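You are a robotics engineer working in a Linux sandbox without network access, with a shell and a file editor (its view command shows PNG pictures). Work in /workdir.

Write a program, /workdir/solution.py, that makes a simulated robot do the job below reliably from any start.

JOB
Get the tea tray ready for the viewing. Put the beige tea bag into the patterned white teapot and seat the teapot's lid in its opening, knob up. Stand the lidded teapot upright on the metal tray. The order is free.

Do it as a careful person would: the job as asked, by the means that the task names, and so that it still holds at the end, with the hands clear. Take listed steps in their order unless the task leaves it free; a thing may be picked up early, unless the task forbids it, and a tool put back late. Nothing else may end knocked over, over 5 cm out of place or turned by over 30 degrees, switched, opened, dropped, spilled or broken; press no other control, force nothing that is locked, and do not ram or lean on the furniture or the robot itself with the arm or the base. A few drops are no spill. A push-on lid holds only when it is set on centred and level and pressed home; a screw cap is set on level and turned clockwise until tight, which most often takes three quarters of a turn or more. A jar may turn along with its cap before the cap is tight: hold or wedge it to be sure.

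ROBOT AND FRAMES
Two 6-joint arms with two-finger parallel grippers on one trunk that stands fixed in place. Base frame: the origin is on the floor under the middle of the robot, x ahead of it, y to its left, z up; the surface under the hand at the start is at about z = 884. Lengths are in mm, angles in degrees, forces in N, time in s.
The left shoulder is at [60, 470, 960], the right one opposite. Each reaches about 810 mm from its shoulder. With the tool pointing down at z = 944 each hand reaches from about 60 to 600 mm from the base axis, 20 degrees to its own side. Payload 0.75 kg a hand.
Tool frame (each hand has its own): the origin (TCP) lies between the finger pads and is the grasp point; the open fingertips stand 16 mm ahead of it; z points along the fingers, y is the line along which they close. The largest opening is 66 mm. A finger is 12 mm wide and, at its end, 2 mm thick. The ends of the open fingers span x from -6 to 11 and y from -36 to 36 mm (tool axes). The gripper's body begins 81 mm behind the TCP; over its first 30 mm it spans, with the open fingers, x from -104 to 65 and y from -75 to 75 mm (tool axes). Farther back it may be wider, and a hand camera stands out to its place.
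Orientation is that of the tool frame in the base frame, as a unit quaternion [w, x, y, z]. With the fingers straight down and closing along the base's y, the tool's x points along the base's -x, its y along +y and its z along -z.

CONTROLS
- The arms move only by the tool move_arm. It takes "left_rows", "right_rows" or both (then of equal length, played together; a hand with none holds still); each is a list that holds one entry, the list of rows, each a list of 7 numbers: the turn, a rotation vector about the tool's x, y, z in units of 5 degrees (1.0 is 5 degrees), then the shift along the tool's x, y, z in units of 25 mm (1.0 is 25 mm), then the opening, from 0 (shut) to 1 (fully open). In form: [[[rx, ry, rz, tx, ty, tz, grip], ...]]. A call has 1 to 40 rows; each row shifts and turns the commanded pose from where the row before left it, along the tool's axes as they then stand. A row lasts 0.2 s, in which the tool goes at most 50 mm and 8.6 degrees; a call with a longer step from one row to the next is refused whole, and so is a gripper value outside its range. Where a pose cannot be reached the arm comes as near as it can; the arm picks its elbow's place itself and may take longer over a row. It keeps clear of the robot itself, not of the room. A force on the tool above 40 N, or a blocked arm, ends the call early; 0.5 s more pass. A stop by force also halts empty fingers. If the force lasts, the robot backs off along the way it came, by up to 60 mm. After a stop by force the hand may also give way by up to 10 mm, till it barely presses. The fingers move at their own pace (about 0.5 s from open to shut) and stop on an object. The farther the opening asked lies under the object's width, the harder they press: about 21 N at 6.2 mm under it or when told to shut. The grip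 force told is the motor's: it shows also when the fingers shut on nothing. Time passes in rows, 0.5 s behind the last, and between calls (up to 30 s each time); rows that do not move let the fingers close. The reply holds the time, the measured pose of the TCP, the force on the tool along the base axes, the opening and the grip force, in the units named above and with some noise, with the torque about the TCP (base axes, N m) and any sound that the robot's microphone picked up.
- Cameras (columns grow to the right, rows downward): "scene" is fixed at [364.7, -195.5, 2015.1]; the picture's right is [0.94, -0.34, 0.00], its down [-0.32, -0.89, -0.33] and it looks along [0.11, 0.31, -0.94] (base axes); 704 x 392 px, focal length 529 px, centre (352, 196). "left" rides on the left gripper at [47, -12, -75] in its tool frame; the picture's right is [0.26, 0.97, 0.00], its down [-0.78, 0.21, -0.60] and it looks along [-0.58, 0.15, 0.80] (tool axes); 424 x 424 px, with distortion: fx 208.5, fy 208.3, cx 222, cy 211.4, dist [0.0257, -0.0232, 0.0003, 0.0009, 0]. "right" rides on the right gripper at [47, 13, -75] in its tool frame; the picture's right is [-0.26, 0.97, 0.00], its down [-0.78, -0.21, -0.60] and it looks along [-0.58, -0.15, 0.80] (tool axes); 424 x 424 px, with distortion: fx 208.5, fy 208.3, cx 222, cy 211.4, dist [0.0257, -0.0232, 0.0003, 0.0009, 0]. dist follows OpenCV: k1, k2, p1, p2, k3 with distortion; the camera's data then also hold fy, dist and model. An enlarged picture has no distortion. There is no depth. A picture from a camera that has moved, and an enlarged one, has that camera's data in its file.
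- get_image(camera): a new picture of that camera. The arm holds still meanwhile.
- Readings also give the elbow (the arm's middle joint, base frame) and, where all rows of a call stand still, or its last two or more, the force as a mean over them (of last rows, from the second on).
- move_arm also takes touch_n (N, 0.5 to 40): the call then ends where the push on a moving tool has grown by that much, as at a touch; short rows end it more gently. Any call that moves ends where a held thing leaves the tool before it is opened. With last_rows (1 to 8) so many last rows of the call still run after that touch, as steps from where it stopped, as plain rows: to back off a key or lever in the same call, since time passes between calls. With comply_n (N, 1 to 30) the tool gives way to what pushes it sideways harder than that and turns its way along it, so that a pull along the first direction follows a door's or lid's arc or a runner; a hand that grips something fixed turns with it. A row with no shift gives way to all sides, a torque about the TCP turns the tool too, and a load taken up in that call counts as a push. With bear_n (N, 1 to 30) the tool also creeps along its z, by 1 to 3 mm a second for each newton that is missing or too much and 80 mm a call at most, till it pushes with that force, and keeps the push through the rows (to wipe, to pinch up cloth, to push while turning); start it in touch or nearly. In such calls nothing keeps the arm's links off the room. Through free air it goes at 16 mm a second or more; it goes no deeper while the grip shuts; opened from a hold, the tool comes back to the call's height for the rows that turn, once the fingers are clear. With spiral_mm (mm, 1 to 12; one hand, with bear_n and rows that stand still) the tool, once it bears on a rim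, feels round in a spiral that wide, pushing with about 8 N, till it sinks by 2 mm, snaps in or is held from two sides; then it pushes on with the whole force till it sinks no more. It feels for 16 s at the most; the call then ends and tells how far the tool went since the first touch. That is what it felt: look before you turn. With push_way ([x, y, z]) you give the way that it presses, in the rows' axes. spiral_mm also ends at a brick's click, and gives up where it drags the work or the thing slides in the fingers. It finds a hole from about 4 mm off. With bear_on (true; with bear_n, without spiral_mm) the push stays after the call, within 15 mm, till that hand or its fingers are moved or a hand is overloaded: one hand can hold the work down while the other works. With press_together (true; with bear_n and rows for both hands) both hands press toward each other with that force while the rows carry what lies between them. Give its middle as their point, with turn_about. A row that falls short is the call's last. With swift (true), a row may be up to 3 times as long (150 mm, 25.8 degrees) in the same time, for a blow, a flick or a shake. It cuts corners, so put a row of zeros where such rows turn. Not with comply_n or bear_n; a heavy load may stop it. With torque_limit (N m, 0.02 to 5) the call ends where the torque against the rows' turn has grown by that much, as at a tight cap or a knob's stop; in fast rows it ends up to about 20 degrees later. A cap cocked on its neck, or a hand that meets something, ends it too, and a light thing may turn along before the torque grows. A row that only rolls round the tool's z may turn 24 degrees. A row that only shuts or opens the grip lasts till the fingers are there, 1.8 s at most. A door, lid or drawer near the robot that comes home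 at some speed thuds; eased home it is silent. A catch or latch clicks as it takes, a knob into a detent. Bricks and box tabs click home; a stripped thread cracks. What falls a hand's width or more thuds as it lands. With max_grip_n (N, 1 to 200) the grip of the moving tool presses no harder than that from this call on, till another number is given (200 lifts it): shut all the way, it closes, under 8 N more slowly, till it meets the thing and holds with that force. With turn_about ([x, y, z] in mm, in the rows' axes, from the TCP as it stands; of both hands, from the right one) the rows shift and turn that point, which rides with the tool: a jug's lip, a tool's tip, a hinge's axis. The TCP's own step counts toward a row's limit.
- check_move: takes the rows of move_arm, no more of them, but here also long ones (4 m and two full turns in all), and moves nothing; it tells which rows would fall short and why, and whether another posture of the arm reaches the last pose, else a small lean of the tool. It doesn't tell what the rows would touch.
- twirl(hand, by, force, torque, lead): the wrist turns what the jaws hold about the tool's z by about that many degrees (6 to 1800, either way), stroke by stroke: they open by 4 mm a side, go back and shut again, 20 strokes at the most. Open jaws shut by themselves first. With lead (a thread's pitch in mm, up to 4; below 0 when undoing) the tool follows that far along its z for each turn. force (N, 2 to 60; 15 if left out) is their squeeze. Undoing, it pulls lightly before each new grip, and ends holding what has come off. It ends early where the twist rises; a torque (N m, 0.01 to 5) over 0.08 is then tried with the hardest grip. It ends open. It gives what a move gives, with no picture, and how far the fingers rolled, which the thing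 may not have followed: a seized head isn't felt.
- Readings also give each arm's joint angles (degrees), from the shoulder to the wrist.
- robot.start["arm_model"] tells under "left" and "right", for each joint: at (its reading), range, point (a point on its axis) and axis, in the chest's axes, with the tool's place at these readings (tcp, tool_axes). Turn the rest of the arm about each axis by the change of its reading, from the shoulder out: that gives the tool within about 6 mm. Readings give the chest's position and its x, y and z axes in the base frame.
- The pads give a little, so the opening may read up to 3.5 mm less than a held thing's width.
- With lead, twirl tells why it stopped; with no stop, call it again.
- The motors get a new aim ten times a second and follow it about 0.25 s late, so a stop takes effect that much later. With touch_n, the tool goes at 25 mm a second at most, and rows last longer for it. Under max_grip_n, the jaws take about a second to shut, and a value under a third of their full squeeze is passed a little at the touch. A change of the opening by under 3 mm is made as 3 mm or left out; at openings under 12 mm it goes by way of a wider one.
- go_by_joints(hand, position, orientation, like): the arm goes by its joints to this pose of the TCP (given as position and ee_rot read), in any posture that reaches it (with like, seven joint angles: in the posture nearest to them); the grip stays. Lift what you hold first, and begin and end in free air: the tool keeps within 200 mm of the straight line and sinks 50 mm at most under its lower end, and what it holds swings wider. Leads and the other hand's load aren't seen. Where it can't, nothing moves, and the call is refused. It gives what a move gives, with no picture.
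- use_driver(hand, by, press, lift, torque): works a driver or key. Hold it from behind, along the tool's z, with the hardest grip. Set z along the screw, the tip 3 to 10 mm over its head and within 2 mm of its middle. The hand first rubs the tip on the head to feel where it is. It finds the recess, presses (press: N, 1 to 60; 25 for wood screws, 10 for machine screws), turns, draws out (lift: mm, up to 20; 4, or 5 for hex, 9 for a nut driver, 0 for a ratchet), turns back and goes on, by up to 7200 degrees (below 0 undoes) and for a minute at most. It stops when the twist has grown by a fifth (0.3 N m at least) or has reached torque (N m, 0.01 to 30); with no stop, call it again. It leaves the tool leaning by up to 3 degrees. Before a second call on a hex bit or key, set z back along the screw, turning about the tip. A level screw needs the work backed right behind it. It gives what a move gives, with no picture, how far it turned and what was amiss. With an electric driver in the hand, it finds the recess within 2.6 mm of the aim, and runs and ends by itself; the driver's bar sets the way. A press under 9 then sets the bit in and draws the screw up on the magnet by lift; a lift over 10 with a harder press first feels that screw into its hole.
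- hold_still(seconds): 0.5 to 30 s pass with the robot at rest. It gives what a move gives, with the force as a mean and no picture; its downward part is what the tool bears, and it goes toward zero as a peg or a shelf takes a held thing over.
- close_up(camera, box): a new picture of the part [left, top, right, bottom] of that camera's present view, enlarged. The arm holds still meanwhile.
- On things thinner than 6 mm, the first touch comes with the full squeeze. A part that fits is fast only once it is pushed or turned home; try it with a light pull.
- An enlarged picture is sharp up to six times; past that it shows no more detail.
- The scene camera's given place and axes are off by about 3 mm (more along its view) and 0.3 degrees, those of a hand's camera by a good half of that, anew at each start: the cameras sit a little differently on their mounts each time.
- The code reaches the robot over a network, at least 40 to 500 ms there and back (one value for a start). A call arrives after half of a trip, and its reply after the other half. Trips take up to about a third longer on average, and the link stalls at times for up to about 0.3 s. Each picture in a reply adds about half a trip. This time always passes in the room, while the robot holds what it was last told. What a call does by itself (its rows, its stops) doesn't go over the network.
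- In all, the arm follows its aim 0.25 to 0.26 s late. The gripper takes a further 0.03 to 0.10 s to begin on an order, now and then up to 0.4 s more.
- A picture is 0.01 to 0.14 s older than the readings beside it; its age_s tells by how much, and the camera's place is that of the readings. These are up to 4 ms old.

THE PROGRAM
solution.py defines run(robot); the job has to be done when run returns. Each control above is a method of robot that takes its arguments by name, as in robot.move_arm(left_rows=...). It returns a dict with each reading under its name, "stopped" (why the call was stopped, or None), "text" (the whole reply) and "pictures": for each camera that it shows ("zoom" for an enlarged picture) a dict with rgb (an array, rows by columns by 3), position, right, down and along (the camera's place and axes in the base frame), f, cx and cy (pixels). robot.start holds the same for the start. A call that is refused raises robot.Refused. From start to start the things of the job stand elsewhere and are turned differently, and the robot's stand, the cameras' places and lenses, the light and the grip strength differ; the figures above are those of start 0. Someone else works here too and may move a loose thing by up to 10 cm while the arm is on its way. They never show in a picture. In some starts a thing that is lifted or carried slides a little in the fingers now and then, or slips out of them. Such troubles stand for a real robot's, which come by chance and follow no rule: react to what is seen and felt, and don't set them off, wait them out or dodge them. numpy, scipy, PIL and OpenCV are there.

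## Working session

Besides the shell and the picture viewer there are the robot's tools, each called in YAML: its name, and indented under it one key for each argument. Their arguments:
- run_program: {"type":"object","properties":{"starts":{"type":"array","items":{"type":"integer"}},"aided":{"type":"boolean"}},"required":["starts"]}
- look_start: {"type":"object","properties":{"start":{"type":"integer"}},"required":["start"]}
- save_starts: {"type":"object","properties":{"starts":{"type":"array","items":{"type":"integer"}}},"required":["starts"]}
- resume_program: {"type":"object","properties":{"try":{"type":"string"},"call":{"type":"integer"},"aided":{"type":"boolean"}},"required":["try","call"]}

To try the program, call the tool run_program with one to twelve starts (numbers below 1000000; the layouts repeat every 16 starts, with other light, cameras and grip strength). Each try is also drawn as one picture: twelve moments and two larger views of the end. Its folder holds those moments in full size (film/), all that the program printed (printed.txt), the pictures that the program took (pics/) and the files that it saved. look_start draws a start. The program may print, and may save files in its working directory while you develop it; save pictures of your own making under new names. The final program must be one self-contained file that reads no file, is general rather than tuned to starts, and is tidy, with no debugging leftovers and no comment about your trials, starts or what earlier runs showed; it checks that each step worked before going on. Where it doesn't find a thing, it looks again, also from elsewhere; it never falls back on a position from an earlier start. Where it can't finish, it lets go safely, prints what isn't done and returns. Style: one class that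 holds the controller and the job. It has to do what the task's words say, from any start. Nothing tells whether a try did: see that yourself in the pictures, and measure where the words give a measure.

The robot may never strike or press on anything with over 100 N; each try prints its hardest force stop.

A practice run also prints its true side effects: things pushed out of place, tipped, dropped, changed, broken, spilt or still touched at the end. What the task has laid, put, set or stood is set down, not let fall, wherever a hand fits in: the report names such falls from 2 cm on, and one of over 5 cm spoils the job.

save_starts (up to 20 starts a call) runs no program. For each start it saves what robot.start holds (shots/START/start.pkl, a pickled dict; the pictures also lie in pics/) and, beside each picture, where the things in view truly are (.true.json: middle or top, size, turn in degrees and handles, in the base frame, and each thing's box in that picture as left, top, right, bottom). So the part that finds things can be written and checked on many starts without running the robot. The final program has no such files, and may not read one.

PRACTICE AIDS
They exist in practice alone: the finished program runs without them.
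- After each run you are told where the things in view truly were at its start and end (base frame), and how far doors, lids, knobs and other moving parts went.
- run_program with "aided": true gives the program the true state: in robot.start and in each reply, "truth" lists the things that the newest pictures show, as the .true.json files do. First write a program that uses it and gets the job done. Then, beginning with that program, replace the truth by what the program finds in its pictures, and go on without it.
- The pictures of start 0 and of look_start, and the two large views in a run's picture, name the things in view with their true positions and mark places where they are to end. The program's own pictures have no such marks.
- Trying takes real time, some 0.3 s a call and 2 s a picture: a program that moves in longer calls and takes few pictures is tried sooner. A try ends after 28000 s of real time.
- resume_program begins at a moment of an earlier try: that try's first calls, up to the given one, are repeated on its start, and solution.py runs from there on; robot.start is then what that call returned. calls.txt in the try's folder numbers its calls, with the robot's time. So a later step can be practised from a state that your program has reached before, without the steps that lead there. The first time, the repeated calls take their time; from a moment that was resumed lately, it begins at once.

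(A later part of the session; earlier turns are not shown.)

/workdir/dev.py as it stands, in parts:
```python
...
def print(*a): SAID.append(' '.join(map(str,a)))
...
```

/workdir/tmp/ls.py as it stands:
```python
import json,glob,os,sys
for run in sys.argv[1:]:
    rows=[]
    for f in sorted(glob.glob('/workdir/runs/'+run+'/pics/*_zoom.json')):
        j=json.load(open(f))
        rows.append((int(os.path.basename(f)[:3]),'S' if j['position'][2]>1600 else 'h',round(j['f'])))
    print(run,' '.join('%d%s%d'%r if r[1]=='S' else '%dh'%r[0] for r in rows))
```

```bash
cd /workdir && sed -n 900,1230p solution.py
```

```text
    def pot_stands_out_of_scene(self):
        """Whether the pot was left where the scene camera does not show it, and a hand still finds it there."""
        if not self.pot or self.in_scene(self.pot.at, self.pot.yaw):
            return False
        hand = self.nearer_hand(self.pot.at)
        self.look_at(hand, self.pot.at + POT_HEIGHT * UP, 80, ahead=-10)
        there = self.see_pot(hand, 21)
        self.park(hand)
        return bool(there)

    def survey(self):
        self.park(*SIDES)
        tray = self.find(self.tray, self.seek_tray, self.measure_tray, 250)
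        self.require(tray, "the tray is not to be seen")
        self.tray = tray
        if not self.pot_stands_out_of_scene():
            pot = self.find(self.pot, self.seek_pot, self.measure_pot, 200)
            self.require(pot, "the teapot is not to be seen")
            self.pot = pot
            self.learn_from_scene("pot", pot.at, 30 if pot.by_hand else 2.5 if pot.lidded else 1.2)
            self.lid_seated = self.lid_seated and pot.shut
        self.ground += [self.pot.at, tray.at]

    def see_pot(self, hand, *reaches):
        """Looks for the pot from where the hand is, and takes in what that tells of pot and arm; None if not seen."""
        view = self.close_up(hand)
        if self.opening[hand] == 1 and not self.mount[hand].shift.any():
            self.find_mount(view)
        shape, least = (LIDDED_POT, 0.3) if self.pot.lidded else (OPEN_POT, 0.42 if self.load else 0.7)
        for tries, reach in enumerate(reaches):
            fit = self.pinpoint(view, shape, self.pot.at, reach)
            if fit.share > 0.48 and fit.score > least + 0.1 * tries and not self.at_a_cup(fit.at):
                spread = [2, 2, 2, 3, 3] if self.pot.lidded else np.array([0.7, 0.7, 0.9, 0.7, 0.7]) / fit.share
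                at = self.learn_from_hand(view, "pot", fit, self.floor_under(self.pot.at), spread)
                if at is not None:
                    self.pot.at = at
                    return view
        return None

    def calibrate(self, hand):
        """Learns how the arm and its camera truly stand from looks at the pot, which has to stay put meanwhile."""
        before, at, seen = (self.belief, self.doubt), self.pot.at, 0
        try:
            for back, roll in ((95, 0), (60, 45), (50, -30), (85, -15), (75, 20)):
                if seen < 3:
                    self.look_at(hand, self.pot.at + POT_HEIGHT * UP, back, roll)
                    seen += bool(self.see_pot(hand, 45))
            self.survey()
            self.require(np.linalg.norm(self.pot.at - at) < 8, "the teapot was moved")
            self.require(seen, f"the {hand} hand does not see the teapot")
        except RuntimeError:
            self.belief, self.doubt = before
            raise
        self.calibrated.add(hand)

    def choose_hand(self, name, place, taking, placing):
        """The hand that best takes and places a thing; if that is awkward, first one that can pass it on."""
        hand = min(SIDES, key=lambda hand: np.min(taking[hand] + placing[hand]))
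        if np.min(taking[hand] + placing[hand]) >= (NEVER if name in self.passed_on else 550):
            self.passed_on.add(name)
            hand = min(SIDES, key=lambda hand: np.min(taking[hand]))
        if np.min(taking[hand]) >= NEVER:
            self.mistaken.append(place)
            raise RuntimeError(f"{name} seems to be out of reach")
        if hand not in self.calibrated:
            self.calibrate(hand)
        return hand

    # ---- the tea bag

    def bag_stances(self, hand):
        cost, R = self.stances(hand, [self.bag.at + 3 * UP], (0, 30, 70), self.obstacles("pot", "lid"), 56, 27)
        askew = (self.heading(R[..., 1]) - self.bag.yaw + 45) % 90 - 45
        return cost + 0.06 * askew**2, R

    def mouth_stances(self, hand):
        return self.stances(hand, [self.pot.at + POT_HEIGHT * UP], (-25, 30, 100), self.obstacles(), most=36)

    def holds_bag(self, hand):
        view = self.close_up(hand)
        p, R = view.pose
        ground = np.median(self.yellowness(view.rgb[view.grey >= np.percentile(view.grey, 70)]))
        return np.median(self.yellowness(self.colours_on(view, p + R @ (PAD - [6, 0, 0]), 6, R))) > ground + 0.03

    def require_bag(self, hand):
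        """Checks that the bag is held; if it is not, the next pinch is to be a tighter one."""
        if not self.holds_bag(hand):
            self.bag_grip = max(self.bag_grip - 4, 16)
            raise RuntimeError("the tea bag is not in the fingers")

    def bag_shows_inside(self):
        self.park(*SIDES)
        view = self.view("scene", self.pot.at + POT_HEIGHT * UP, 100)
        fit = self.pinpoint(view, OPEN_POT, self.pot.at, 12)
        if fit.score > 0.8 and self.beige_in_mouth(view, fit.at):
            return True
        for hand in sorted(self.calibrated, key=lambda hand: self.mouth_stances(hand)[0].min()):
            if self.mouth_stances(hand)[0].min() < NEVER:
                for roll in (0, 60, -60):
                    self.look_at(hand, self.pot.at + POT_HEIGHT * UP, 50, roll, -20)
                    view = self.see_pot(hand, 21, 110)
                    if view and self.beige_in_mouth(view, self.pot.at):
                        return True
                self.park(hand)
        return False

    def pick_up_bag(self, hand):
        for back, move in ((85, self.travel), (45, self.line)):
            R = self.cheapest(*self.bag_stances(hand), "the tea bag")
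            move(hand, self.bag.at - back * R[:, 2], R)
            view = self.close_up(hand)
            seen = [self.measure_bag(view, at) for _, at in self.seek_bag(view, self.bag.at, 15)[:2]]
            self.require_there(any(seen), "the tea bag", hand, self.bag.at)
            self.bag = next(filter(None, seen))
        self.ground.append(self.bag.at)
        R = self.cheapest(*self.bag_stances(hand), "the tea bag")
        self.grip(hand, 56)
        p = self.bag.at - R @ FINGERTIP
        self.settle(hand, p + 28 * UP, R, 2.5, 15)
        # If the counter is met higher than believed, the bag lies that much nearer along the camera's ray.
        for _ in range(2):
            self.line(hand, p + 14 * UP, R, 6)
            self.require(self.touch_down(hand, p[2]), "the fingers do not meet the counter")
            higher, ray = self.true_pose(hand)[0][2] - p[2] - 2, view.eye - self.bag.at
            if abs(higher) < 5:
                break
            p = p + higher * ray / ray[2]
        self.grip(hand, self.bag_grip)
        self.load = SimpleNamespace(name="bag", hand=hand, base=FINGERTIP, level=self.attitude(0, 30), front=UP)
        self.back_off(hand, 45)
        self.require_bag(hand)

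    def rim_shows(self, hand):
        """Whether the near side of the mouth's rim is where it should be round the dipped fingers."""
        view = self.close_up(hand)
        points, outward = self.outline(view, OPEN_POT, self.pot.at)
        near = outward @ view.pose[1][:, 0] > 0.4
        shifts = self.lattice(4, 1.0).reshape(-1, 3)
        grain = self.grain(view, 1.5, signed=True)
        return self.agreement(view, grain, self.pot.at + points[near], outward[near], shifts, True).max() > 0.55

    def dip_bag(self, hand, tries):
        """Lowers the held bag into the pot's mouth; tells whether the pot was found and has stayed put meanwhile."""
        R, at = self.cheapest(*self.mouth_stances(hand), "the teapot"), self.pot.at
        aside = 50 * SIDES[hand] * (tries % 2)
        for away, move in (([20, aside, 105], self.travel), ([28, aside, 60], self.line)):
            move(hand, self.pot.at + POT_HEIGHT * UP - R @ away, R)
            if not self.see_pot(hand, 21, 110):
                self.survey()
                return False
            if np.linalg.norm(self.pot.at - at) > 25:
                return False
        self.require_bag(hand)
        mouth = self.pot.at + POT_HEIGHT * UP - R @ FINGERTIP
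        self.line(hand, mouth - 36 * R[:, 2], R)
        self.settle(hand, mouth - 18 * R[:, 2], R, 1.5, 9)
        self.line(hand, mouth + 18 * R[2, 2] * R[:, 2], R, 8)
        if tries >= 3 or self.rim_shows(hand):
            return True
        self.back_off(hand, 65)
        return False

    def put_bag_in(self):
        bag = self.find(self.bag, self.seek_bag, self.measure_bag, 70, not self.bag_let_in)
        if not bag and self.bag_let_in:
            self.bag_in = True
            print("Not sure: the tea bag was let into the teapot, but shows neither there nor anywhere else.")
            return
        self.require(bag, "the tea bag is not to be seen")
        self.bag, self.bag_let_in = bag, False
        hand = self.choose_hand("the tea bag", bag.at, *({hand: stances(hand)[0].min() for hand in SIDES}
                                                         for stances in (self.bag_stances, self.mouth_stances)))
        self.pick_up_bag(hand)
        self.require_there(any(self.dip_bag(hand, tries) for tries in range(5)), "the teapot")
        self.grip(hand, 35)
        self.back_off(hand, 10, 6)
        self.grip(hand, 45)
        self.load, self.bag_let_in = None, True
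        self.back_off(hand, 65)
        self.rise(hand)
        self.grip(hand, 66)
        self.bag_in = self.bag_shows_inside()

    # ---- the lid

    def knob_stances(self, hand):
        columns = self.obstacles() if self.pot.lidded else self.obstacles("pot")
        return self.stances(hand, [self.lid.at + (KNOB_HEIGHT - 6) * UP], (0, 75), columns, 36)

    def seat_stances(self, hand):
        knob = self.pot.at + (LID_SEAT + KNOB_HEIGHT - 6) * UP
        return self.stances(hand, [knob, knob + 45 * UP], (0, 40), self.obstacles(), 36)

    def holds_lid(self, hand):
        return 10 < self.reading[hand + "_grip_width"] < 18

    def pick_up_lid(self, hand):
        cost, R = self.knob_stances(hand)
        onward = np.minimum(self.seat_stances(hand)[0].min(axis=0), 900 + 2 * np.abs(3 * np.arange(cost.shape[1]) - 33))
        R, floor = self.cheapest(cost + onward, R, "the lid"), self.lid.at[2]
        for back, move in ((80, self.travel), (40, self.line)):
            move(hand, self.lid.at + KNOB_HEIGHT * UP - back * R[:, 2], R)
            view = self.close_up(hand)
            fit = self.pinpoint(view, LID, self.lid.at, 30 if back == 80 else 10)
            self.require_there(fit.score > (0.15 if self.pot.lidded else 0.27), "the lid", hand, self.lid.at)
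            if self.pot.lidded or fit.share > 0.5 or back == 80:
                spread = np.array([0.6, 0.6, 1, 2, 2]) / max(fit.share, 0.1) ** 2
                at = None if self.pot.lidded else self.learn_from_hand(view, "lid", fit, floor, spread)
                self.lid.at = fit.at + KNOB_HEIGHT * (fit.lean[:, 2] - UP) if at is None else at
        self.grip(hand, 36)
        self.settle(hand, self.lid.at + KNOB_HEIGHT * UP - R @ PAD, R, 0.7, 10)
        self.grip(hand, 0)
        self.require(self.holds_lid(hand), "the lid's knob is not in the fingers")
        p, R = self.true_pose(hand)
        self.load = SimpleNamespace(name="lid", hand=hand, base=PAD - KNOB_HEIGHT * R[2], level=R, front=[-1, 0, 0])
        self.pot.lidded = False
        self.ground.append(self.lid.at)
        self.line(hand, p + 20 * UP, R, 8)

    def rim_stances(self, hand, rim, facing):
        """The costs of attitudes that close across an edge whose side faces that way, and these attitudes."""
        R = self.attitude(np.arange(0, 360, 15)[:, None, None], np.arange(0, 46, 5)[:, None])
        R = R @ self.about_z(self.heading(np.cross(UP, facing) @ R) + [0, 180])
        cost = 400 * np.maximum(0.92 - np.abs(R[..., 1] @ facing), 0) + 100 * (1 + R[..., 2, 2])
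        return cost + self.hardship(hand, R, [rim], (0, 60), self.obstacles("pot"), 40), R

    def turn_lid_over(self):
        """Pinches the overturned lid by its raised edge and lets it down with the knob's side up."""
        facing = self.lid.underside.lean[:, 2]
        uphill = self.unit(np.cross(np.cross(facing, UP), facing))
        rim = self.lid.underside.at + 29 * uphill - 4 * facing
        taking = {hand: self.rim_stances(hand, rim, facing)[0].min() for hand in SIDES}
        hand = self.choose_hand("the lid", self.lid.at, taking, dict.fromkeys(SIDES, 0))
        R = self.cheapest(*self.rim_stances(hand, rim, facing), "the lid")
        p = rim - R @ (FINGERTIP - [0, 0, 9])
        self.travel(hand, p - 50 * R[:, 2], R)
        self.grip(hand, 40)
        self.settle(hand, p, R, 1.5, 8)
        self.require(self.grip(hand, 0) > 2, "the lid's edge is not in the fingers")
        side = np.sign(R[:, 1] @ facing)
        level = self.attitude(0, 66, -90 * side)
        foot = R.T @ (rim - 64 * uphill - p)
        self.load = SimpleNamespace(name="lid", hand=hand, base=foot - 30 * level[0], level=level, front=UP)
        self.line(hand, p + 30 * UP, R, 8)
        self.lay_down_load(hand)
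        self.lid, self.load = None, None

    def see_held_lid(self, view):
        """Finds how the lid now hangs in the fingers."""
        p, R = view.pose
        lean = R @ self.load.level.T
        knob = p + R @ self.load.base + KNOB_HEIGHT * lean[:, 2]
        leans = [self.turn(swung * R[:, 1]) @ lean for swung in (0, -8, 8, -16, 16)]
        fits = [self.fit(view, LID, knob - KNOB_HEIGHT * lean[:, 2], lean, 0.2, 0.1, (10, 5, 2, 2)) for lean in leans]
        fit = max(fits, key=lambda fit: fit.share)
        if fit.share > 0.33:
            self.load.base = R.T @ (fit.at - p)
            if fit.lean[:, 2] @ lean[:, 2] < math.cos(math.radians(3)):
                self.load.level = fit.lean.T @ R

    def level_at(self, hand, places):
        """The attitudes, facing away from the shoulder, in which the load is level at these places."""
        facing = self.heading(self.load.level @ self.load.front)
        return self.about_z(self.heading(places - self.shoulder(hand)) - facing) @ self.load.level

    def pot_shows_under_lid(self, hand):
        view = self.close_up(hand)
        points, outward = self.outline(view, POT_BODY, self.pot.at)
        shifts = self.lattice(4, 1.0).reshape(-1, 3)
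        return self.agreement(view, self.grain(view, 1.0), self.pot.at + points, outward, shifts).max() > 0.17

    def lid_sits_level(self, hand):
        """Whether the lid shows on the pot, and with no gap beside it from either of two places."""
        views = []
        for ahead in (0, -30):
            self.look_at(hand, self.pot.at + (LID_SEAT + KNOB_HEIGHT) * UP, 32, ahead=ahead)
            views.append(self.view(hand, self.pot.at + POT_HEIGHT * UP, 85))
        there = max(self.pinpoint(view, LID, self.pot.at + LID_SEAT * UP, 8).score for view in views) > 0.25
        return there and not any(self.lid_gapes(view, self.pot.at) for view in views)

    def put_lid_on(self):
        if self.pot.lidded:
            self.lid = SimpleNamespace(at=self.pot.at + LID_SEAT * UP)
        else:
            lid = self.find(self.lid, self.seek_lid, self.measure_lid, 70)
            self.require(lid, "the lid is not to be seen")
            self.lid = lid
            if lid.underside:
                self.turn_lid_over()
                return
            self.learn_from_scene("lid", lid.at, 30 if lid.by_hand else 3)
        hand = self.choose_hand("the lid", self.lid.at, *({hand: stances(hand)[0].min(axis=0) for hand in SIDES}
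                                                          for stances in (self.knob_stances, self.seat_stances)))
        self.pick_up_lid(hand)
        p, R = self.true_pose(hand)
        self.line(hand, np.r_[p[:2], self.pot.at[2] + LID_SEAT + 35 - (R @ self.load.base)[2]], R)
        steady = 0
        for height, aside in ((32, 62), (22, 58), (26, 66), (40, 64), (22, 60), (30, 62)):
            seat, R = self.pot.at + LID_SEAT * UP, self.level_at(hand, self.pot.at)
            beside = seat + R @ ([0, -SIDES[hand] * aside, height / R[2, 2]] - self.load.base)
            self.require(self.strain(hand, beside, R) < NEVER, "the teapot is out of reach")
            self.line(hand, beside, R)
            self.require(self.holds_lid(hand), "the lid has slipped out")
            view = self.see_pot(hand, 21, 110)
            moved = np.linalg.norm(self.pot.at + LID_SEAT * UP - seat)
            if view:
                self.see_held_lid(view)
                steady = steady + 1 if moved < 20 else 0
                if steady >= 2 and moved < 3:
                    break
        self.require_there(steady >= 2, "the teapot")
        R = self.level_at(hand, self.pot.at)
        seat = self.pot.at + LID_SEAT * UP - R @ self.load.base
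        self.line(hand, seat + 20 * UP, R)
        self.settle(hand, seat + 12 * UP, R, 0.8, 8)
        for height in (8, 4, 1):
            self.line(hand, seat + height * UP, R, 4)
        borne = self.pot_shows_under_lid(hand) or self.touch_down(hand, seat[2], 8)
        self.require(borne, "the teapot is not under the lid")
        self.grip(hand, 36)
        self.load, self.pot.lidded = None, True
        self.seatings += 1
        self.back_off(hand, 45)
        self.grip(hand, 66)
        self.lid_seated = self.lid_sits_level(hand)

    # ---- the pot

    def hold_pose(self, hold, at, yaw):
        R = self.attitude(yaw + hold.side + 180, hold.lean, hold.roll)
```

```bash
cd /workdir && sed -n 1230,1509p solution.py
```

```text
        R = self.attitude(yaw + hold.side + 180, hold.lean, hold.roll)
        return at + hold.out * self.way(yaw + hold.side) + hold.up * UP - R @ FINGERTIP, R

    def inset(self, at):
        """How far the pot's foot is within the tray's flat."""
        return -self.beyond_tray(at).max(axis=-1) - POT_FOOT

    def room(self, at, yaw):
        """How far the held pot stays from the cups and from the tray when its foot is at these places."""
        cups = rim = np.inf
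        for along, across, radius, underside in HELD_COLUMNS:
            column = at + self.about_z(yaw) @ [along, across, underside]
            for centre, size, top in self.tray.columns:
                gap = np.linalg.norm((column - centre)[..., :2], axis=-1) - radius - size
                cups = np.minimum(cups, np.where(column[..., 2] < top + 20, gap, np.inf))
            if underside < TRAY_RIM + 6:
                rim = np.minimum(rim, np.linalg.norm(np.maximum(self.beyond_tray(column) - 15, 0), axis=-1) - radius)
        return cups, rim

    def taking_cost(self, hand, hold, at, yaw):
        p, R = self.hold_pose(hold, at, yaw)
        back = p - 45 * R[..., 2]
        return 4 * sum(self.strain(hand, q, R) for q in (p, back, back + 50 * UP))

    @staticmethod
    def flood(ends, toll, steps):
        """The least cost from each node of a lattice to an end."""
        cost = np.minimum(ends + toll, NEVER)
        while True:
            better = np.minimum(cost, toll + grey_erosion(cost, structure=-steps, mode="wrap"))
            if np.array_equal(better, cost):
                return cost
            cost = better

    def plan_pot(self):
        """The next move of the pot: onto the tray or, where that is awkward, to a better stand on the counter."""
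        x, y, _ = self.pot.at
        low_end, high_end = np.min(self.ground, axis=0), np.max(self.ground, axis=0)
        xs = x + 15 * np.arange(-int((x - low_end[0]) / 15 + 0.5) - 1, (high_end[0] + 150 - x) / 15)
        ys = y + 15 * np.arange(-int((y - low_end[1] + 220) / 15), (high_end[1] + 220 - y) / 15)
        yaw = self.pot.yaw + 10.0 * np.arange(36)
        at = np.stack(np.meshgrid(xs, ys, [COUNTER_Z], indexing="ij"), axis=-1)
        here = np.abs(xs - x).argmin(), np.abs(ys - y).argmin(), 0
        fence = np.pad(np.zeros((len(xs) - 2, len(ys) - 2, 1)), [(1, 1), (1, 1), (0, 0)], constant_values=NEVER)
        steps = 15 * np.linalg.norm(np.indices((3, 3, 3)) - 1, axis=0)
        passing, standing = (self.room(at + lift * UP, yaw)[0] + 0 * fence for lift in (LOW_LIFT, TRAY_FLOOR))
        ends = 6 * (self.squeeze(standing) + self.squeeze(self.inset(at))) + 300 * ~self.in_scene(at, yaw)
        plans, onward = [], NEVER
        choices = [(hand, hold, hold.cost + 600 * (hand not in self.calibrated)) for hand in SIDES for hold in HOLDS]
        for hand, hold, extra in (choice for choice in choices if choice[1].braced):
            low, high = (self.strain(hand, *self.hold_pose(hold, at + lift * UP, yaw))
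                         for lift in (LOW_LIFT, HIGH_LIFT))
            over = high + 150 < low + self.squeeze(passing)
            toll = fence + np.where(over, high + 150, low + self.squeeze(passing))
            cost = self.flood(ends + 6 * low, toll, steps)
            total = cost + self.taking_cost(hand, hold, at, yaw) + extra
            onward = np.minimum(onward, total)
            plans.append((total[here], hand, hold, cost, toll, np.where(over, HIGH_LIFT, LOW_LIFT)))
        if min(plan[0] for plan in plans) > 2500:
            clear = np.minimum(standing, self.room(at, yaw)[1] + 10)
            tight = self.squeeze(np.maximum(clear, 9 * (clear >= clear[here] - 2)))
            stands = onward + 6 * self.squeeze(clear) + NEVER * ((at[..., 1] < low_end[1]) | (at[..., 1] > high_end[1]))
            for hand, hold, extra in choices:
                taking = self.taking_cost(hand, hold, self.pot.at, self.pot.yaw)
                if taking < NEVER:
                    lift = 22.0 * hold.braced
                    toll = fence + tight + 20 + self.strain(hand, *self.hold_pose(hold, at + lift * UP, yaw))
                    cost = self.flood(stands, toll, steps)
                    plans.append((cost[here] + taking + extra + 700, hand, hold, cost, toll, np.full(cost.shape, lift)))
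        total, hand, hold, cost, toll, lifts = min(plans, key=lambda plan: plan[0])
        self.require(total < NEVER, "there is no way to bring the teapot onto the tray")
        nodes, moves = [np.array(here)], np.indices((3, 3, 3)).reshape(3, -1).T - 1
        while True:
            around = nodes[-1] + moves
            index = around[:, 0], around[:, 1], around[:, 2] % 36
            rest = np.where(steps.ravel() > 0, cost[index] + steps.ravel(), np.inf)
            if rest.min() + toll[index][13] > cost[index][13] + 1e-6:
                break
            nodes.append(around[rest.argmin()])
        i, j, k = np.array(nodes).T
        way = np.c_[xs[i], ys[j], COUNTER_Z + maximum_filter1d(lifts[i, j, k % 36], 3), self.pot.yaw + 10.0 * k]
        return hand, hold, way

    def spout_is_gone(self):
        """Whether the scene camera has a free view of where the spout's mouth should be, and it is not there."""
        spot = self.pot.at - SPOUT_OUT * self.way(self.pot.yaw)
        view = self.view("scene", spot, 100)
        return not self.spout_holes(view, spot, 20) and self.is_white(view, spot + POT_HEIGHT * UP)

    def tray_has_moved(self):
        view = self.view("scene", self.tray.at, 330)
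        there = self.match_tray(view, self.tray.at, 10, 5.0, [self.tray.yaw])[0]
        return self.match_tray(view, self.tray.at, 110, 5.0, [self.tray.yaw])[0] > there + 0.08

    def holds_pot(self, hand):
        return 3 < self.reading[hand + "_grip_width"] < 28

    def fine_grain(self, view):
        view.grey = view.grey - cv2.GaussianBlur(view.grey, (0, 0), 1.5)
        return self.grain(view, 1.0, faint=0.35)

    def pot_pattern(self, hand):
        """The edges that the hand's camera sees on the pot beyond the fingertips."""
        view = self.close_up(hand)
        belly = self.project(view, self.pot.at + self.outline(view, POT_BODY, self.pot.at)[0])
        mask = cv2.fillConvexPoly(np.zeros(view.grey.shape, np.uint8), cv2.convexHull(np.int32(belly)), 1)
        mask[int(self.project(view, view.pose[0] + view.pose[1] @ FINGERTIP)[1]) + 10:] = 0
        grain = self.fine_grain(view)
        return (grain * (mask & (np.linalg.norm(grain, axis=2) > 0.45))[..., None])[15:-15, 15:-15]

    def pot_hangs_level(self):
        """Whether the handle still lies deep in the jaws, and the pot looks as before or has its spout in place."""
        if self.reading[self.load.hand + "_grip_width"] > self.load.width + 1.5:
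            return False
        view, pattern = self.close_up(self.load.hand), self.load.pattern
        if cv2.matchTemplate(self.fine_grain(view), pattern, cv2.TM_CCORR).max() > 0.55 * np.sum(pattern**2) + 1e-3:
            return True
        spot = view.pose[0] + view.pose[1] @ self.load.spout - POT_HEIGHT * UP
        return bool(self.spout_holes(self.view("scene", spot, 100), spot, 8))

    def take_hold_of_pot(self, hand, hold):
        p, R = self.hold_pose(hold, self.pot.at, self.pot.yaw)
        self.travel(hand, p - 45 * R[:, 2] + 50 * UP, R)
        self.see_pot(hand, 21)
        self.require(not self.spout_is_gone(), "the teapot was moved")
        outward = self.way(self.pot.yaw + hold.side)
        at = self.pot.at - BRACING_PUSH * hold.braced * outward
        p, R = self.hold_pose(hold, at, self.pot.yaw)
        self.line(hand, p - 45 * R[:, 2], R)
        self.grip(hand, 44)
        self.require(not self.spout_is_gone(), "the teapot was moved")
        self.settle(hand, p + 9 * outward, R, 1.5, 10)
        self.line(hand, p, R, 4)
        self.pot.at, width = at, self.grip(hand, 0)
        deep = width < 10.5 or not hold.braced
        self.require(self.holds_pot(hand) and deep, "the handle is not deep in the fingers")

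    def start_carrying(self, hand, hold, way):
        """Notes how the pot sits in the hand and rounds off its way of (x, y, z, heading), with the joints for it."""
        way[0, :2] = self.pot.at[:2]
        way = np.pad(np.repeat(way, 2, axis=0), [(2, 3), (0, 0)], "edge")
        way = gaussian_filter1d(way, 1.6, axis=0, mode="nearest")
        path = np.array([self.joints_for(hand, *self.hold_pose(hold, node[:3], node[3])) for node in way])
        if hold.braced:
            shoulder = path[path[:, 1].argmin():, 1]
            least_ahead = np.minimum.accumulate(shoulder[::-1])[::-1]
            shoulder[:] = np.minimum(shoulder, np.maximum(least_ahead, SHOULDER_LIFTS_TO))
        p, R = self.true_pose(hand)
        spout = R.T @ (self.pot.at - SPOUT_OUT * self.way(self.pot.yaw) + POT_HEIGHT * UP - p)
        self.load = SimpleNamespace(name="pot", hand=hand, hold=hold, way=way, path=path, reached=0, spout=spout,
                                    width=self.reading[hand + "_grip_width"], pattern=self.pot_pattern(hand))

    def carry_pot(self, stop):
        """Takes the held pot forth or back along its way, to the node of that number."""
        load = self.load
        self.follow(load.hand, load.path[np.linspace(load.reached, stop, abs(stop - load.reached) + 1).astype(int)[1:]])
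        load.reached = stop

    def set_pot_down(self):
        hand, hold, node = self.load.hand, self.load.hold, self.load.way[self.load.reached]
        self.pot.at, self.pot.yaw = np.r_[node[:2], self.floor_under(node)], node[3]
        if hold.braced:
            p, R = self.hold_pose(hold, self.pot.at, self.pot.yaw)
            self.line(hand, p + 16 * UP, R, 5)
            self.require(self.touch_down(hand, p[2]), "nothing bears the teapot")
        self.grip(hand, 36)
        self.load = None
        self.back_off(hand, 60, 12)
        self.grip(hand, 66)

    def move_pot(self):
        hand, hold, way = self.plan_pot()
        if hand not in self.calibrated:
            self.calibrate(hand)
        self.take_hold_of_pot(hand, hold)
        self.start_carrying(hand, hold, way)
        if hold.braced:
            self.settle(hand, *self.true_pose(hand, self.load.path[0]), 4, 8)
        for stop in np.linspace(0, len(self.load.way) - 1, len(self.load.way) // 6 + 2):
            self.carry_pot(round(stop))
            self.require(self.holds_pot(hand), "the teapot has slipped out")
            self.require(not hold.braced or self.pot_hangs_level(), "the teapot slides in the fingers")
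        if self.tray_has_moved():
            self.carry_pot(0)
        self.set_pot_down()

    # ---- the whole job

    def lay_down_load(self, taker):
        """Lays the bag or the lid on a free part of the counter, where the hand that is to take it next gets at it."""
        hand, base = self.load.hand, self.load.base
        low_end, high_end = np.min(self.ground, axis=0), np.max(self.ground, axis=0)
        places = np.array([[[x, y, COUNTER_Z]] for x in np.arange(low_end[0], high_end[0], 15)
                           for y in np.arange(low_end[1] - 60, high_end[1], 15)])
        columns, aside = self.obstacles("pot", "lid" if self.load.name == "bag" else None), np.arange(-60, 61, 15)
        room = self.beyond_tray(places).max(axis=-1) - 15
        for at, radius, _ in columns:
            room = np.minimum(room, np.linalg.norm((places - at)[..., :2], axis=-1) - radius)
        R = self.about_z(aside) @ self.level_at(hand, places)
        p = places - R @ base
        far = np.linalg.norm(places - self.shoulder(taker), axis=-1)
        cost = (np.maximum(80 - room, 0) ** 2 + np.abs(far - 430) + 2.5 * np.abs(aside)
                + 4 * self.strain(hand, p, R) + self.crowding(p, R, 56, self.obstacles("pot")))
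        for place, own in zip(places, cost):
            onward = self.stances(taker, place, (0, 30, 70), columns, 56, 27)[0].min() if own.min() < 4000 else NEVER
            own += min(onward, NEVER / 50)
        p, R = (self.cheapest(cost, choices, "a free place") for choices in (p, R))
        self.travel(hand, p + 20 * UP, R)
        self.touch_down(hand, p[2], 4)
        self.grip(hand, 56 if self.load.name == "bag" else 36)

    def nearest_stand(self):
        """The number of the nearest node on the held pot's way at which it can stand clear of the cups and the rim."""
        way, shoulder, reached = self.load.way, self.load.path[:, 1], self.load.reached
        at = np.c_[way[:, :2], np.full(len(way), COUNTER_Z)]
        cups, rim = self.room(at, way[:, 3])
        free = (cups > 3) & ((rim > 10) | (self.inset(at) > 6))
        free[[0, -1]] = True
        too_heavy = (shoulder[reached] > SHOULDER_LIFTS_TO + 2) & (shoulder < shoulder[reached] - 0.5)
        return int(np.argmin(np.abs(np.arange(len(way)) - reached + 0.6) + 12 * too_heavy + NEVER * ~free))

    def let_go(self):
        """Sets down whatever is still held, and clears both hands."""
        load = self.load
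        if load and load.name == "pot" and self.holds_pot(load.hand):
            try:
                self.carry_pot(self.nearest_stand())
                self.set_pot_down()
            except RuntimeError:
                self.touch_down(load.hand, COUNTER_Z + load.hold.up + FINGERTIP[2])
        elif load and load.name != "pot":
            self.back_off(load.hand, 30)
            if self.holds_bag(load.hand) if load.name == "bag" else self.reading[load.hand + "_grip_width"] > 2:
                with suppress(RuntimeError):
                    self.survey()
                self.lay_down_load(self.nearer_hand(self.pot.at))
        self.load = None
        for hand in SIDES:
            if self.opening[hand] < 1 or self.true_pose(hand)[0][2] < CLEAR_Z - 60:
                self.grip(hand, max(36, 66 * self.opening[hand]))
                self.back_off(hand, 50)
                self.grip(hand, 66)
        self.park(*SIDES)

    def steps_left(self):
        on_tray = self.pot and self.inset(self.pot.at) > -4
        return [(step, name) for done, step, name in
                ((self.bag_in, self.put_bag_in, "put the tea bag into the teapot"),
                 (self.lid_seated, self.put_lid_on, "seat the lid on the teapot"),
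                 (on_tray, self.move_pot, "stand the teapot on the tray")) if not done]

    def work(self):
        troubles = (RuntimeError, ValueError, IndexError, cv2.error, self.robot.Refused)
        for _ in range(24):
            try:
                self.let_go()
                if self.misses >= 4:
                    self.forget_arms()
                self.survey()
                if not self.steps_left():
                    print("Done: the lidded teapot stands on the tray.")
                    return
                for hand in SIDES:
                    near = np.linalg.norm(self.pot.at - self.shoulder(hand)) < 760
                    if near and hand not in self.calibrated and not self.pot.lidded:
                        self.calibrate(hand)
                step, name = self.steps_left()[0]
                print("Next:", name)
                step()
            except troubles as trouble:
                print("Trouble:", trouble)
        try:
            self.let_go()
        except troubles as trouble:
            print("Trouble:", trouble)
        print("Not done:", "; ".join(name for _, name in self.steps_left()) or "the last check")


def run(robot):
    TeaTray(robot).work()
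```

View /workdir/runs/045_start1018/film.png

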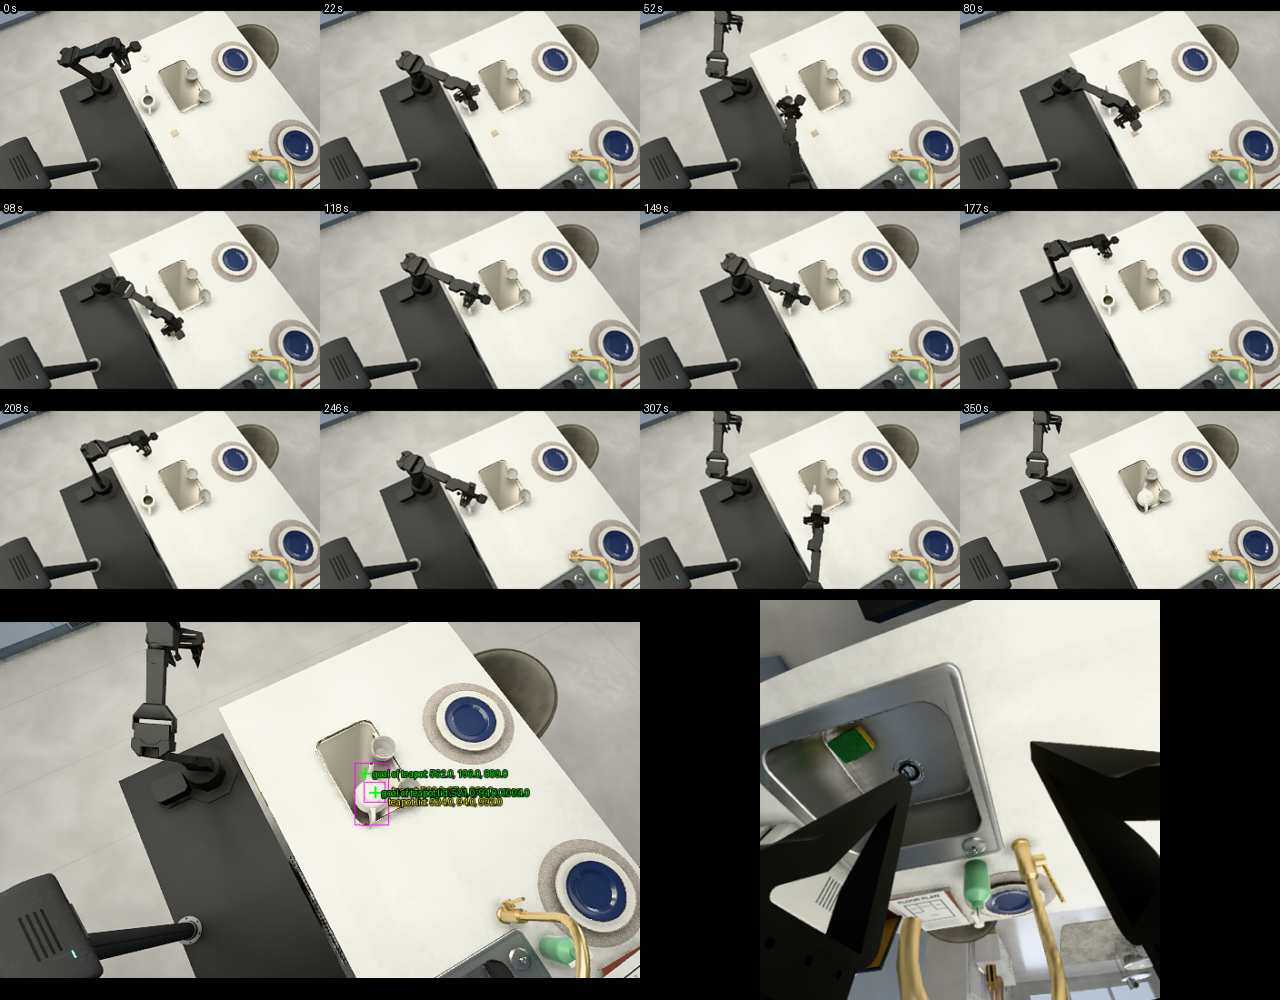

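View /workdir/runs/045_start1021/film.png

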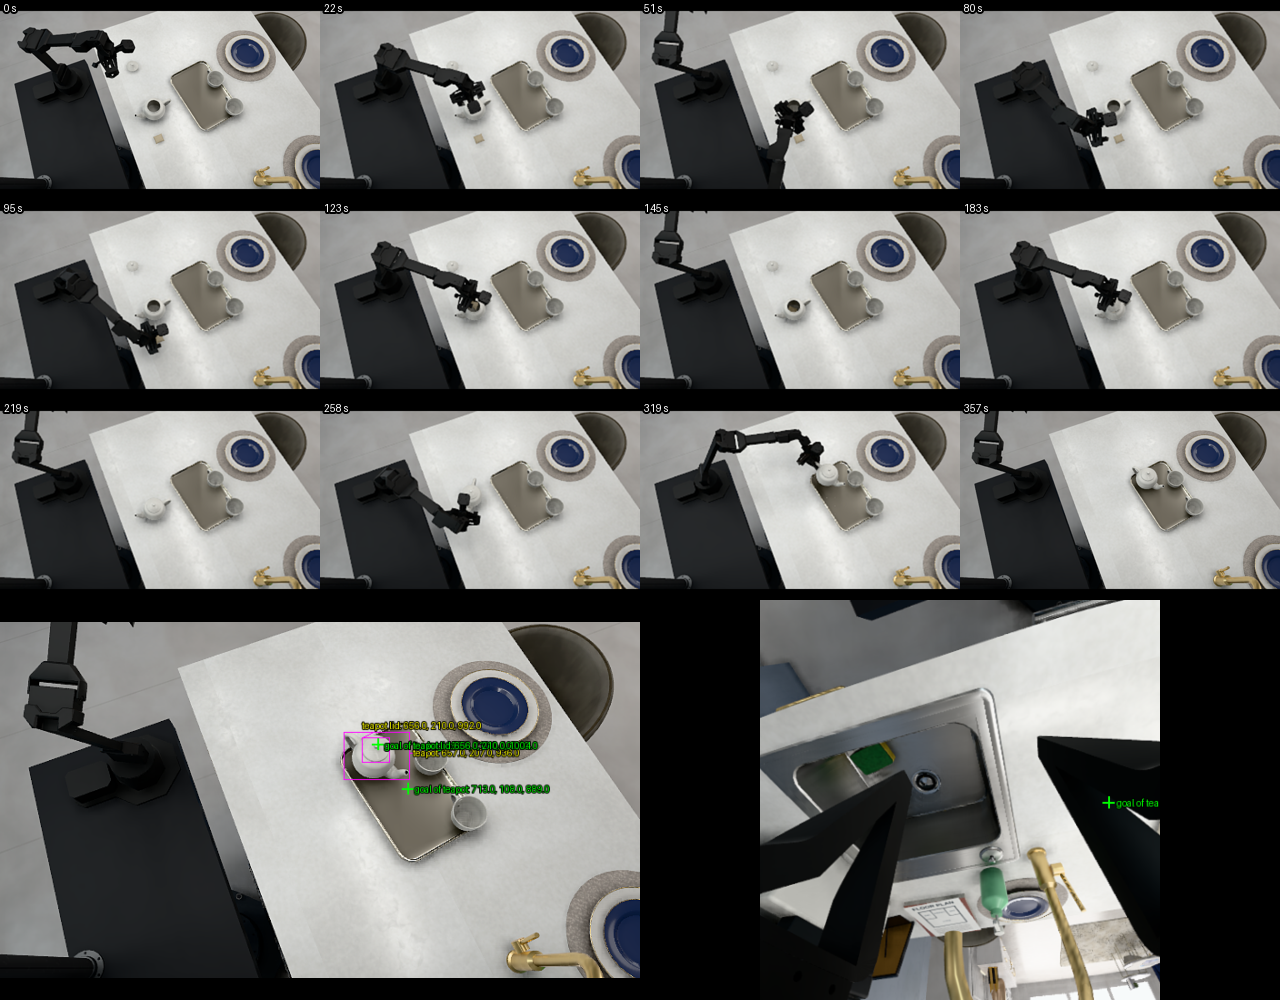

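```bash
cd /workdir && python3 tmp/ls.py 045_start1018 045_start1021 045_start1019
```

```text
045_start1018 3S450 4S1005 5S450 6S1206 9h 13h 18h 22S1004 23S1210 27h 32h 37h 41S1004 42S1206 43S450 44S2329 45S2360 49h 51h 73h 78h 81h 82h 86h 95S2228 100h 104S1004 105S1210 106S450 107S2360 111h 113h 132S1004 133S1206 134S2360 137h 140h 153h 156h 165h 172h 176h 180S1004 181S1201 185h 186S2360 189S2360 197h 200h 202h 204h 206h 208h 210S2360 212h 214h 216h 217S763 241S1004 242S1220
045_start1021 3S499 4S977 5S499 6S1164 9h 13h 18h 22S972 23S1162 27h 32h 37h 41S972 42S1164 43S499 44S3000 45S2975 49h 51h 75h 79h 81h 82h 90h 99S2167 100S972 102S1164 103S499 104S2962 108h 110h 123h 125h 138h 146h 150h 154S972 155S1162 159h 160S2325 163S2325 170h 174S738 185S972 186S1190 189h 190S2325 194S2325 200h 203h 206h 208h 210h 212h 213S2294 215h 218h 219S738 243S972 244S1227
045_start1019 3S473 4S1005 5S473 6S1235 9h 12h 17h 22h 26h 29S1005 30S1235 31S1005 32S1227 35h 38h 43h 48S1005 49S1223 53h 58h 63h 67S1005 68S1223 69S473 70S2844 74h 76h 97h 102h 104h 105h 113h 121S2259 123S1005 124S1227 125S473 126S2844 129h 132h 145h 148h 160h 167h 172h 176S1005 177S1219 180h 181S2483 185S2483 189h 194S761 203S1005 204S1228 207h 208S2470 212S2470 217h 220h 222h 224h 227h 229h 231h 233h 235h 237h 239h 241h 244h 246h 248h 249S761 278S1005 279S1275
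```

```bash
cd /workdir && cat > tmp/inset.py <<'E'
import numpy as np
D=[(1012,699,121,652,216,-90),(1013,622,150,659,178,98),(1014,630,6,673,122,98),(1015,665,29,664,-76,-71),(1016,584,203,562,139,-74),(1017,684,303,626,199,-96),(1018,522,97,562,196,90),(1019,645,367,627,267,-75),(1020,647,-42,648,58,-109),(1021,657,207,713,108,97),(1022,585,197,653,140,119),(1023,598,207,567,111,-87)]
for s,x,y,tx,ty,a in D:
    a=np.radians(a); d=np.array([x-tx,y-ty]); al=abs(d@[np.cos(a),np.sin(a)]); ac=abs(d@[-np.sin(a),np.cos(a)])
    print(s,'along %.0f across %.0f | foot inside flat by %.0f, belly inside outer edge by %.0f'%(al,ac,min(165-al,105-ac)-35,min(174-al,114-ac)-56))
E
python3 tmp/inset.py
```

```text
1012 along 95 across 47 | foot inside flat by 23, belly inside outer edge by 11
1013 along 23 across 41 | foot inside flat by 29, belly inside outer edge by 17
1014 along 109 across 59 | foot inside flat by 11, belly inside outer edge by -1
1015 along 99 across 35 | foot inside flat by 31, belly inside outer edge by 19
1016 along 55 across 39 | foot inside flat by 31, belly inside outer edge by 19
1017 along 109 across 47 | foot inside flat by 21, belly inside outer edge by 9
1018 along 99 across 40 | foot inside flat by 30, belly inside outer edge by 18
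1019 along 92 across 43 | foot inside flat by 27, belly inside outer edge by 15
1020 along 95 across 32 | foot inside flat by 35, belly inside outer edge by 23
1021 along 105 across 44 | foot inside flat by 25, belly inside outer edge by 13
1022 along 83 across 32 | foot inside flat by 38, belly inside outer edge by 26
1023 along 94 across 36 | foot inside flat by 34, belly inside outer edge by 22
```

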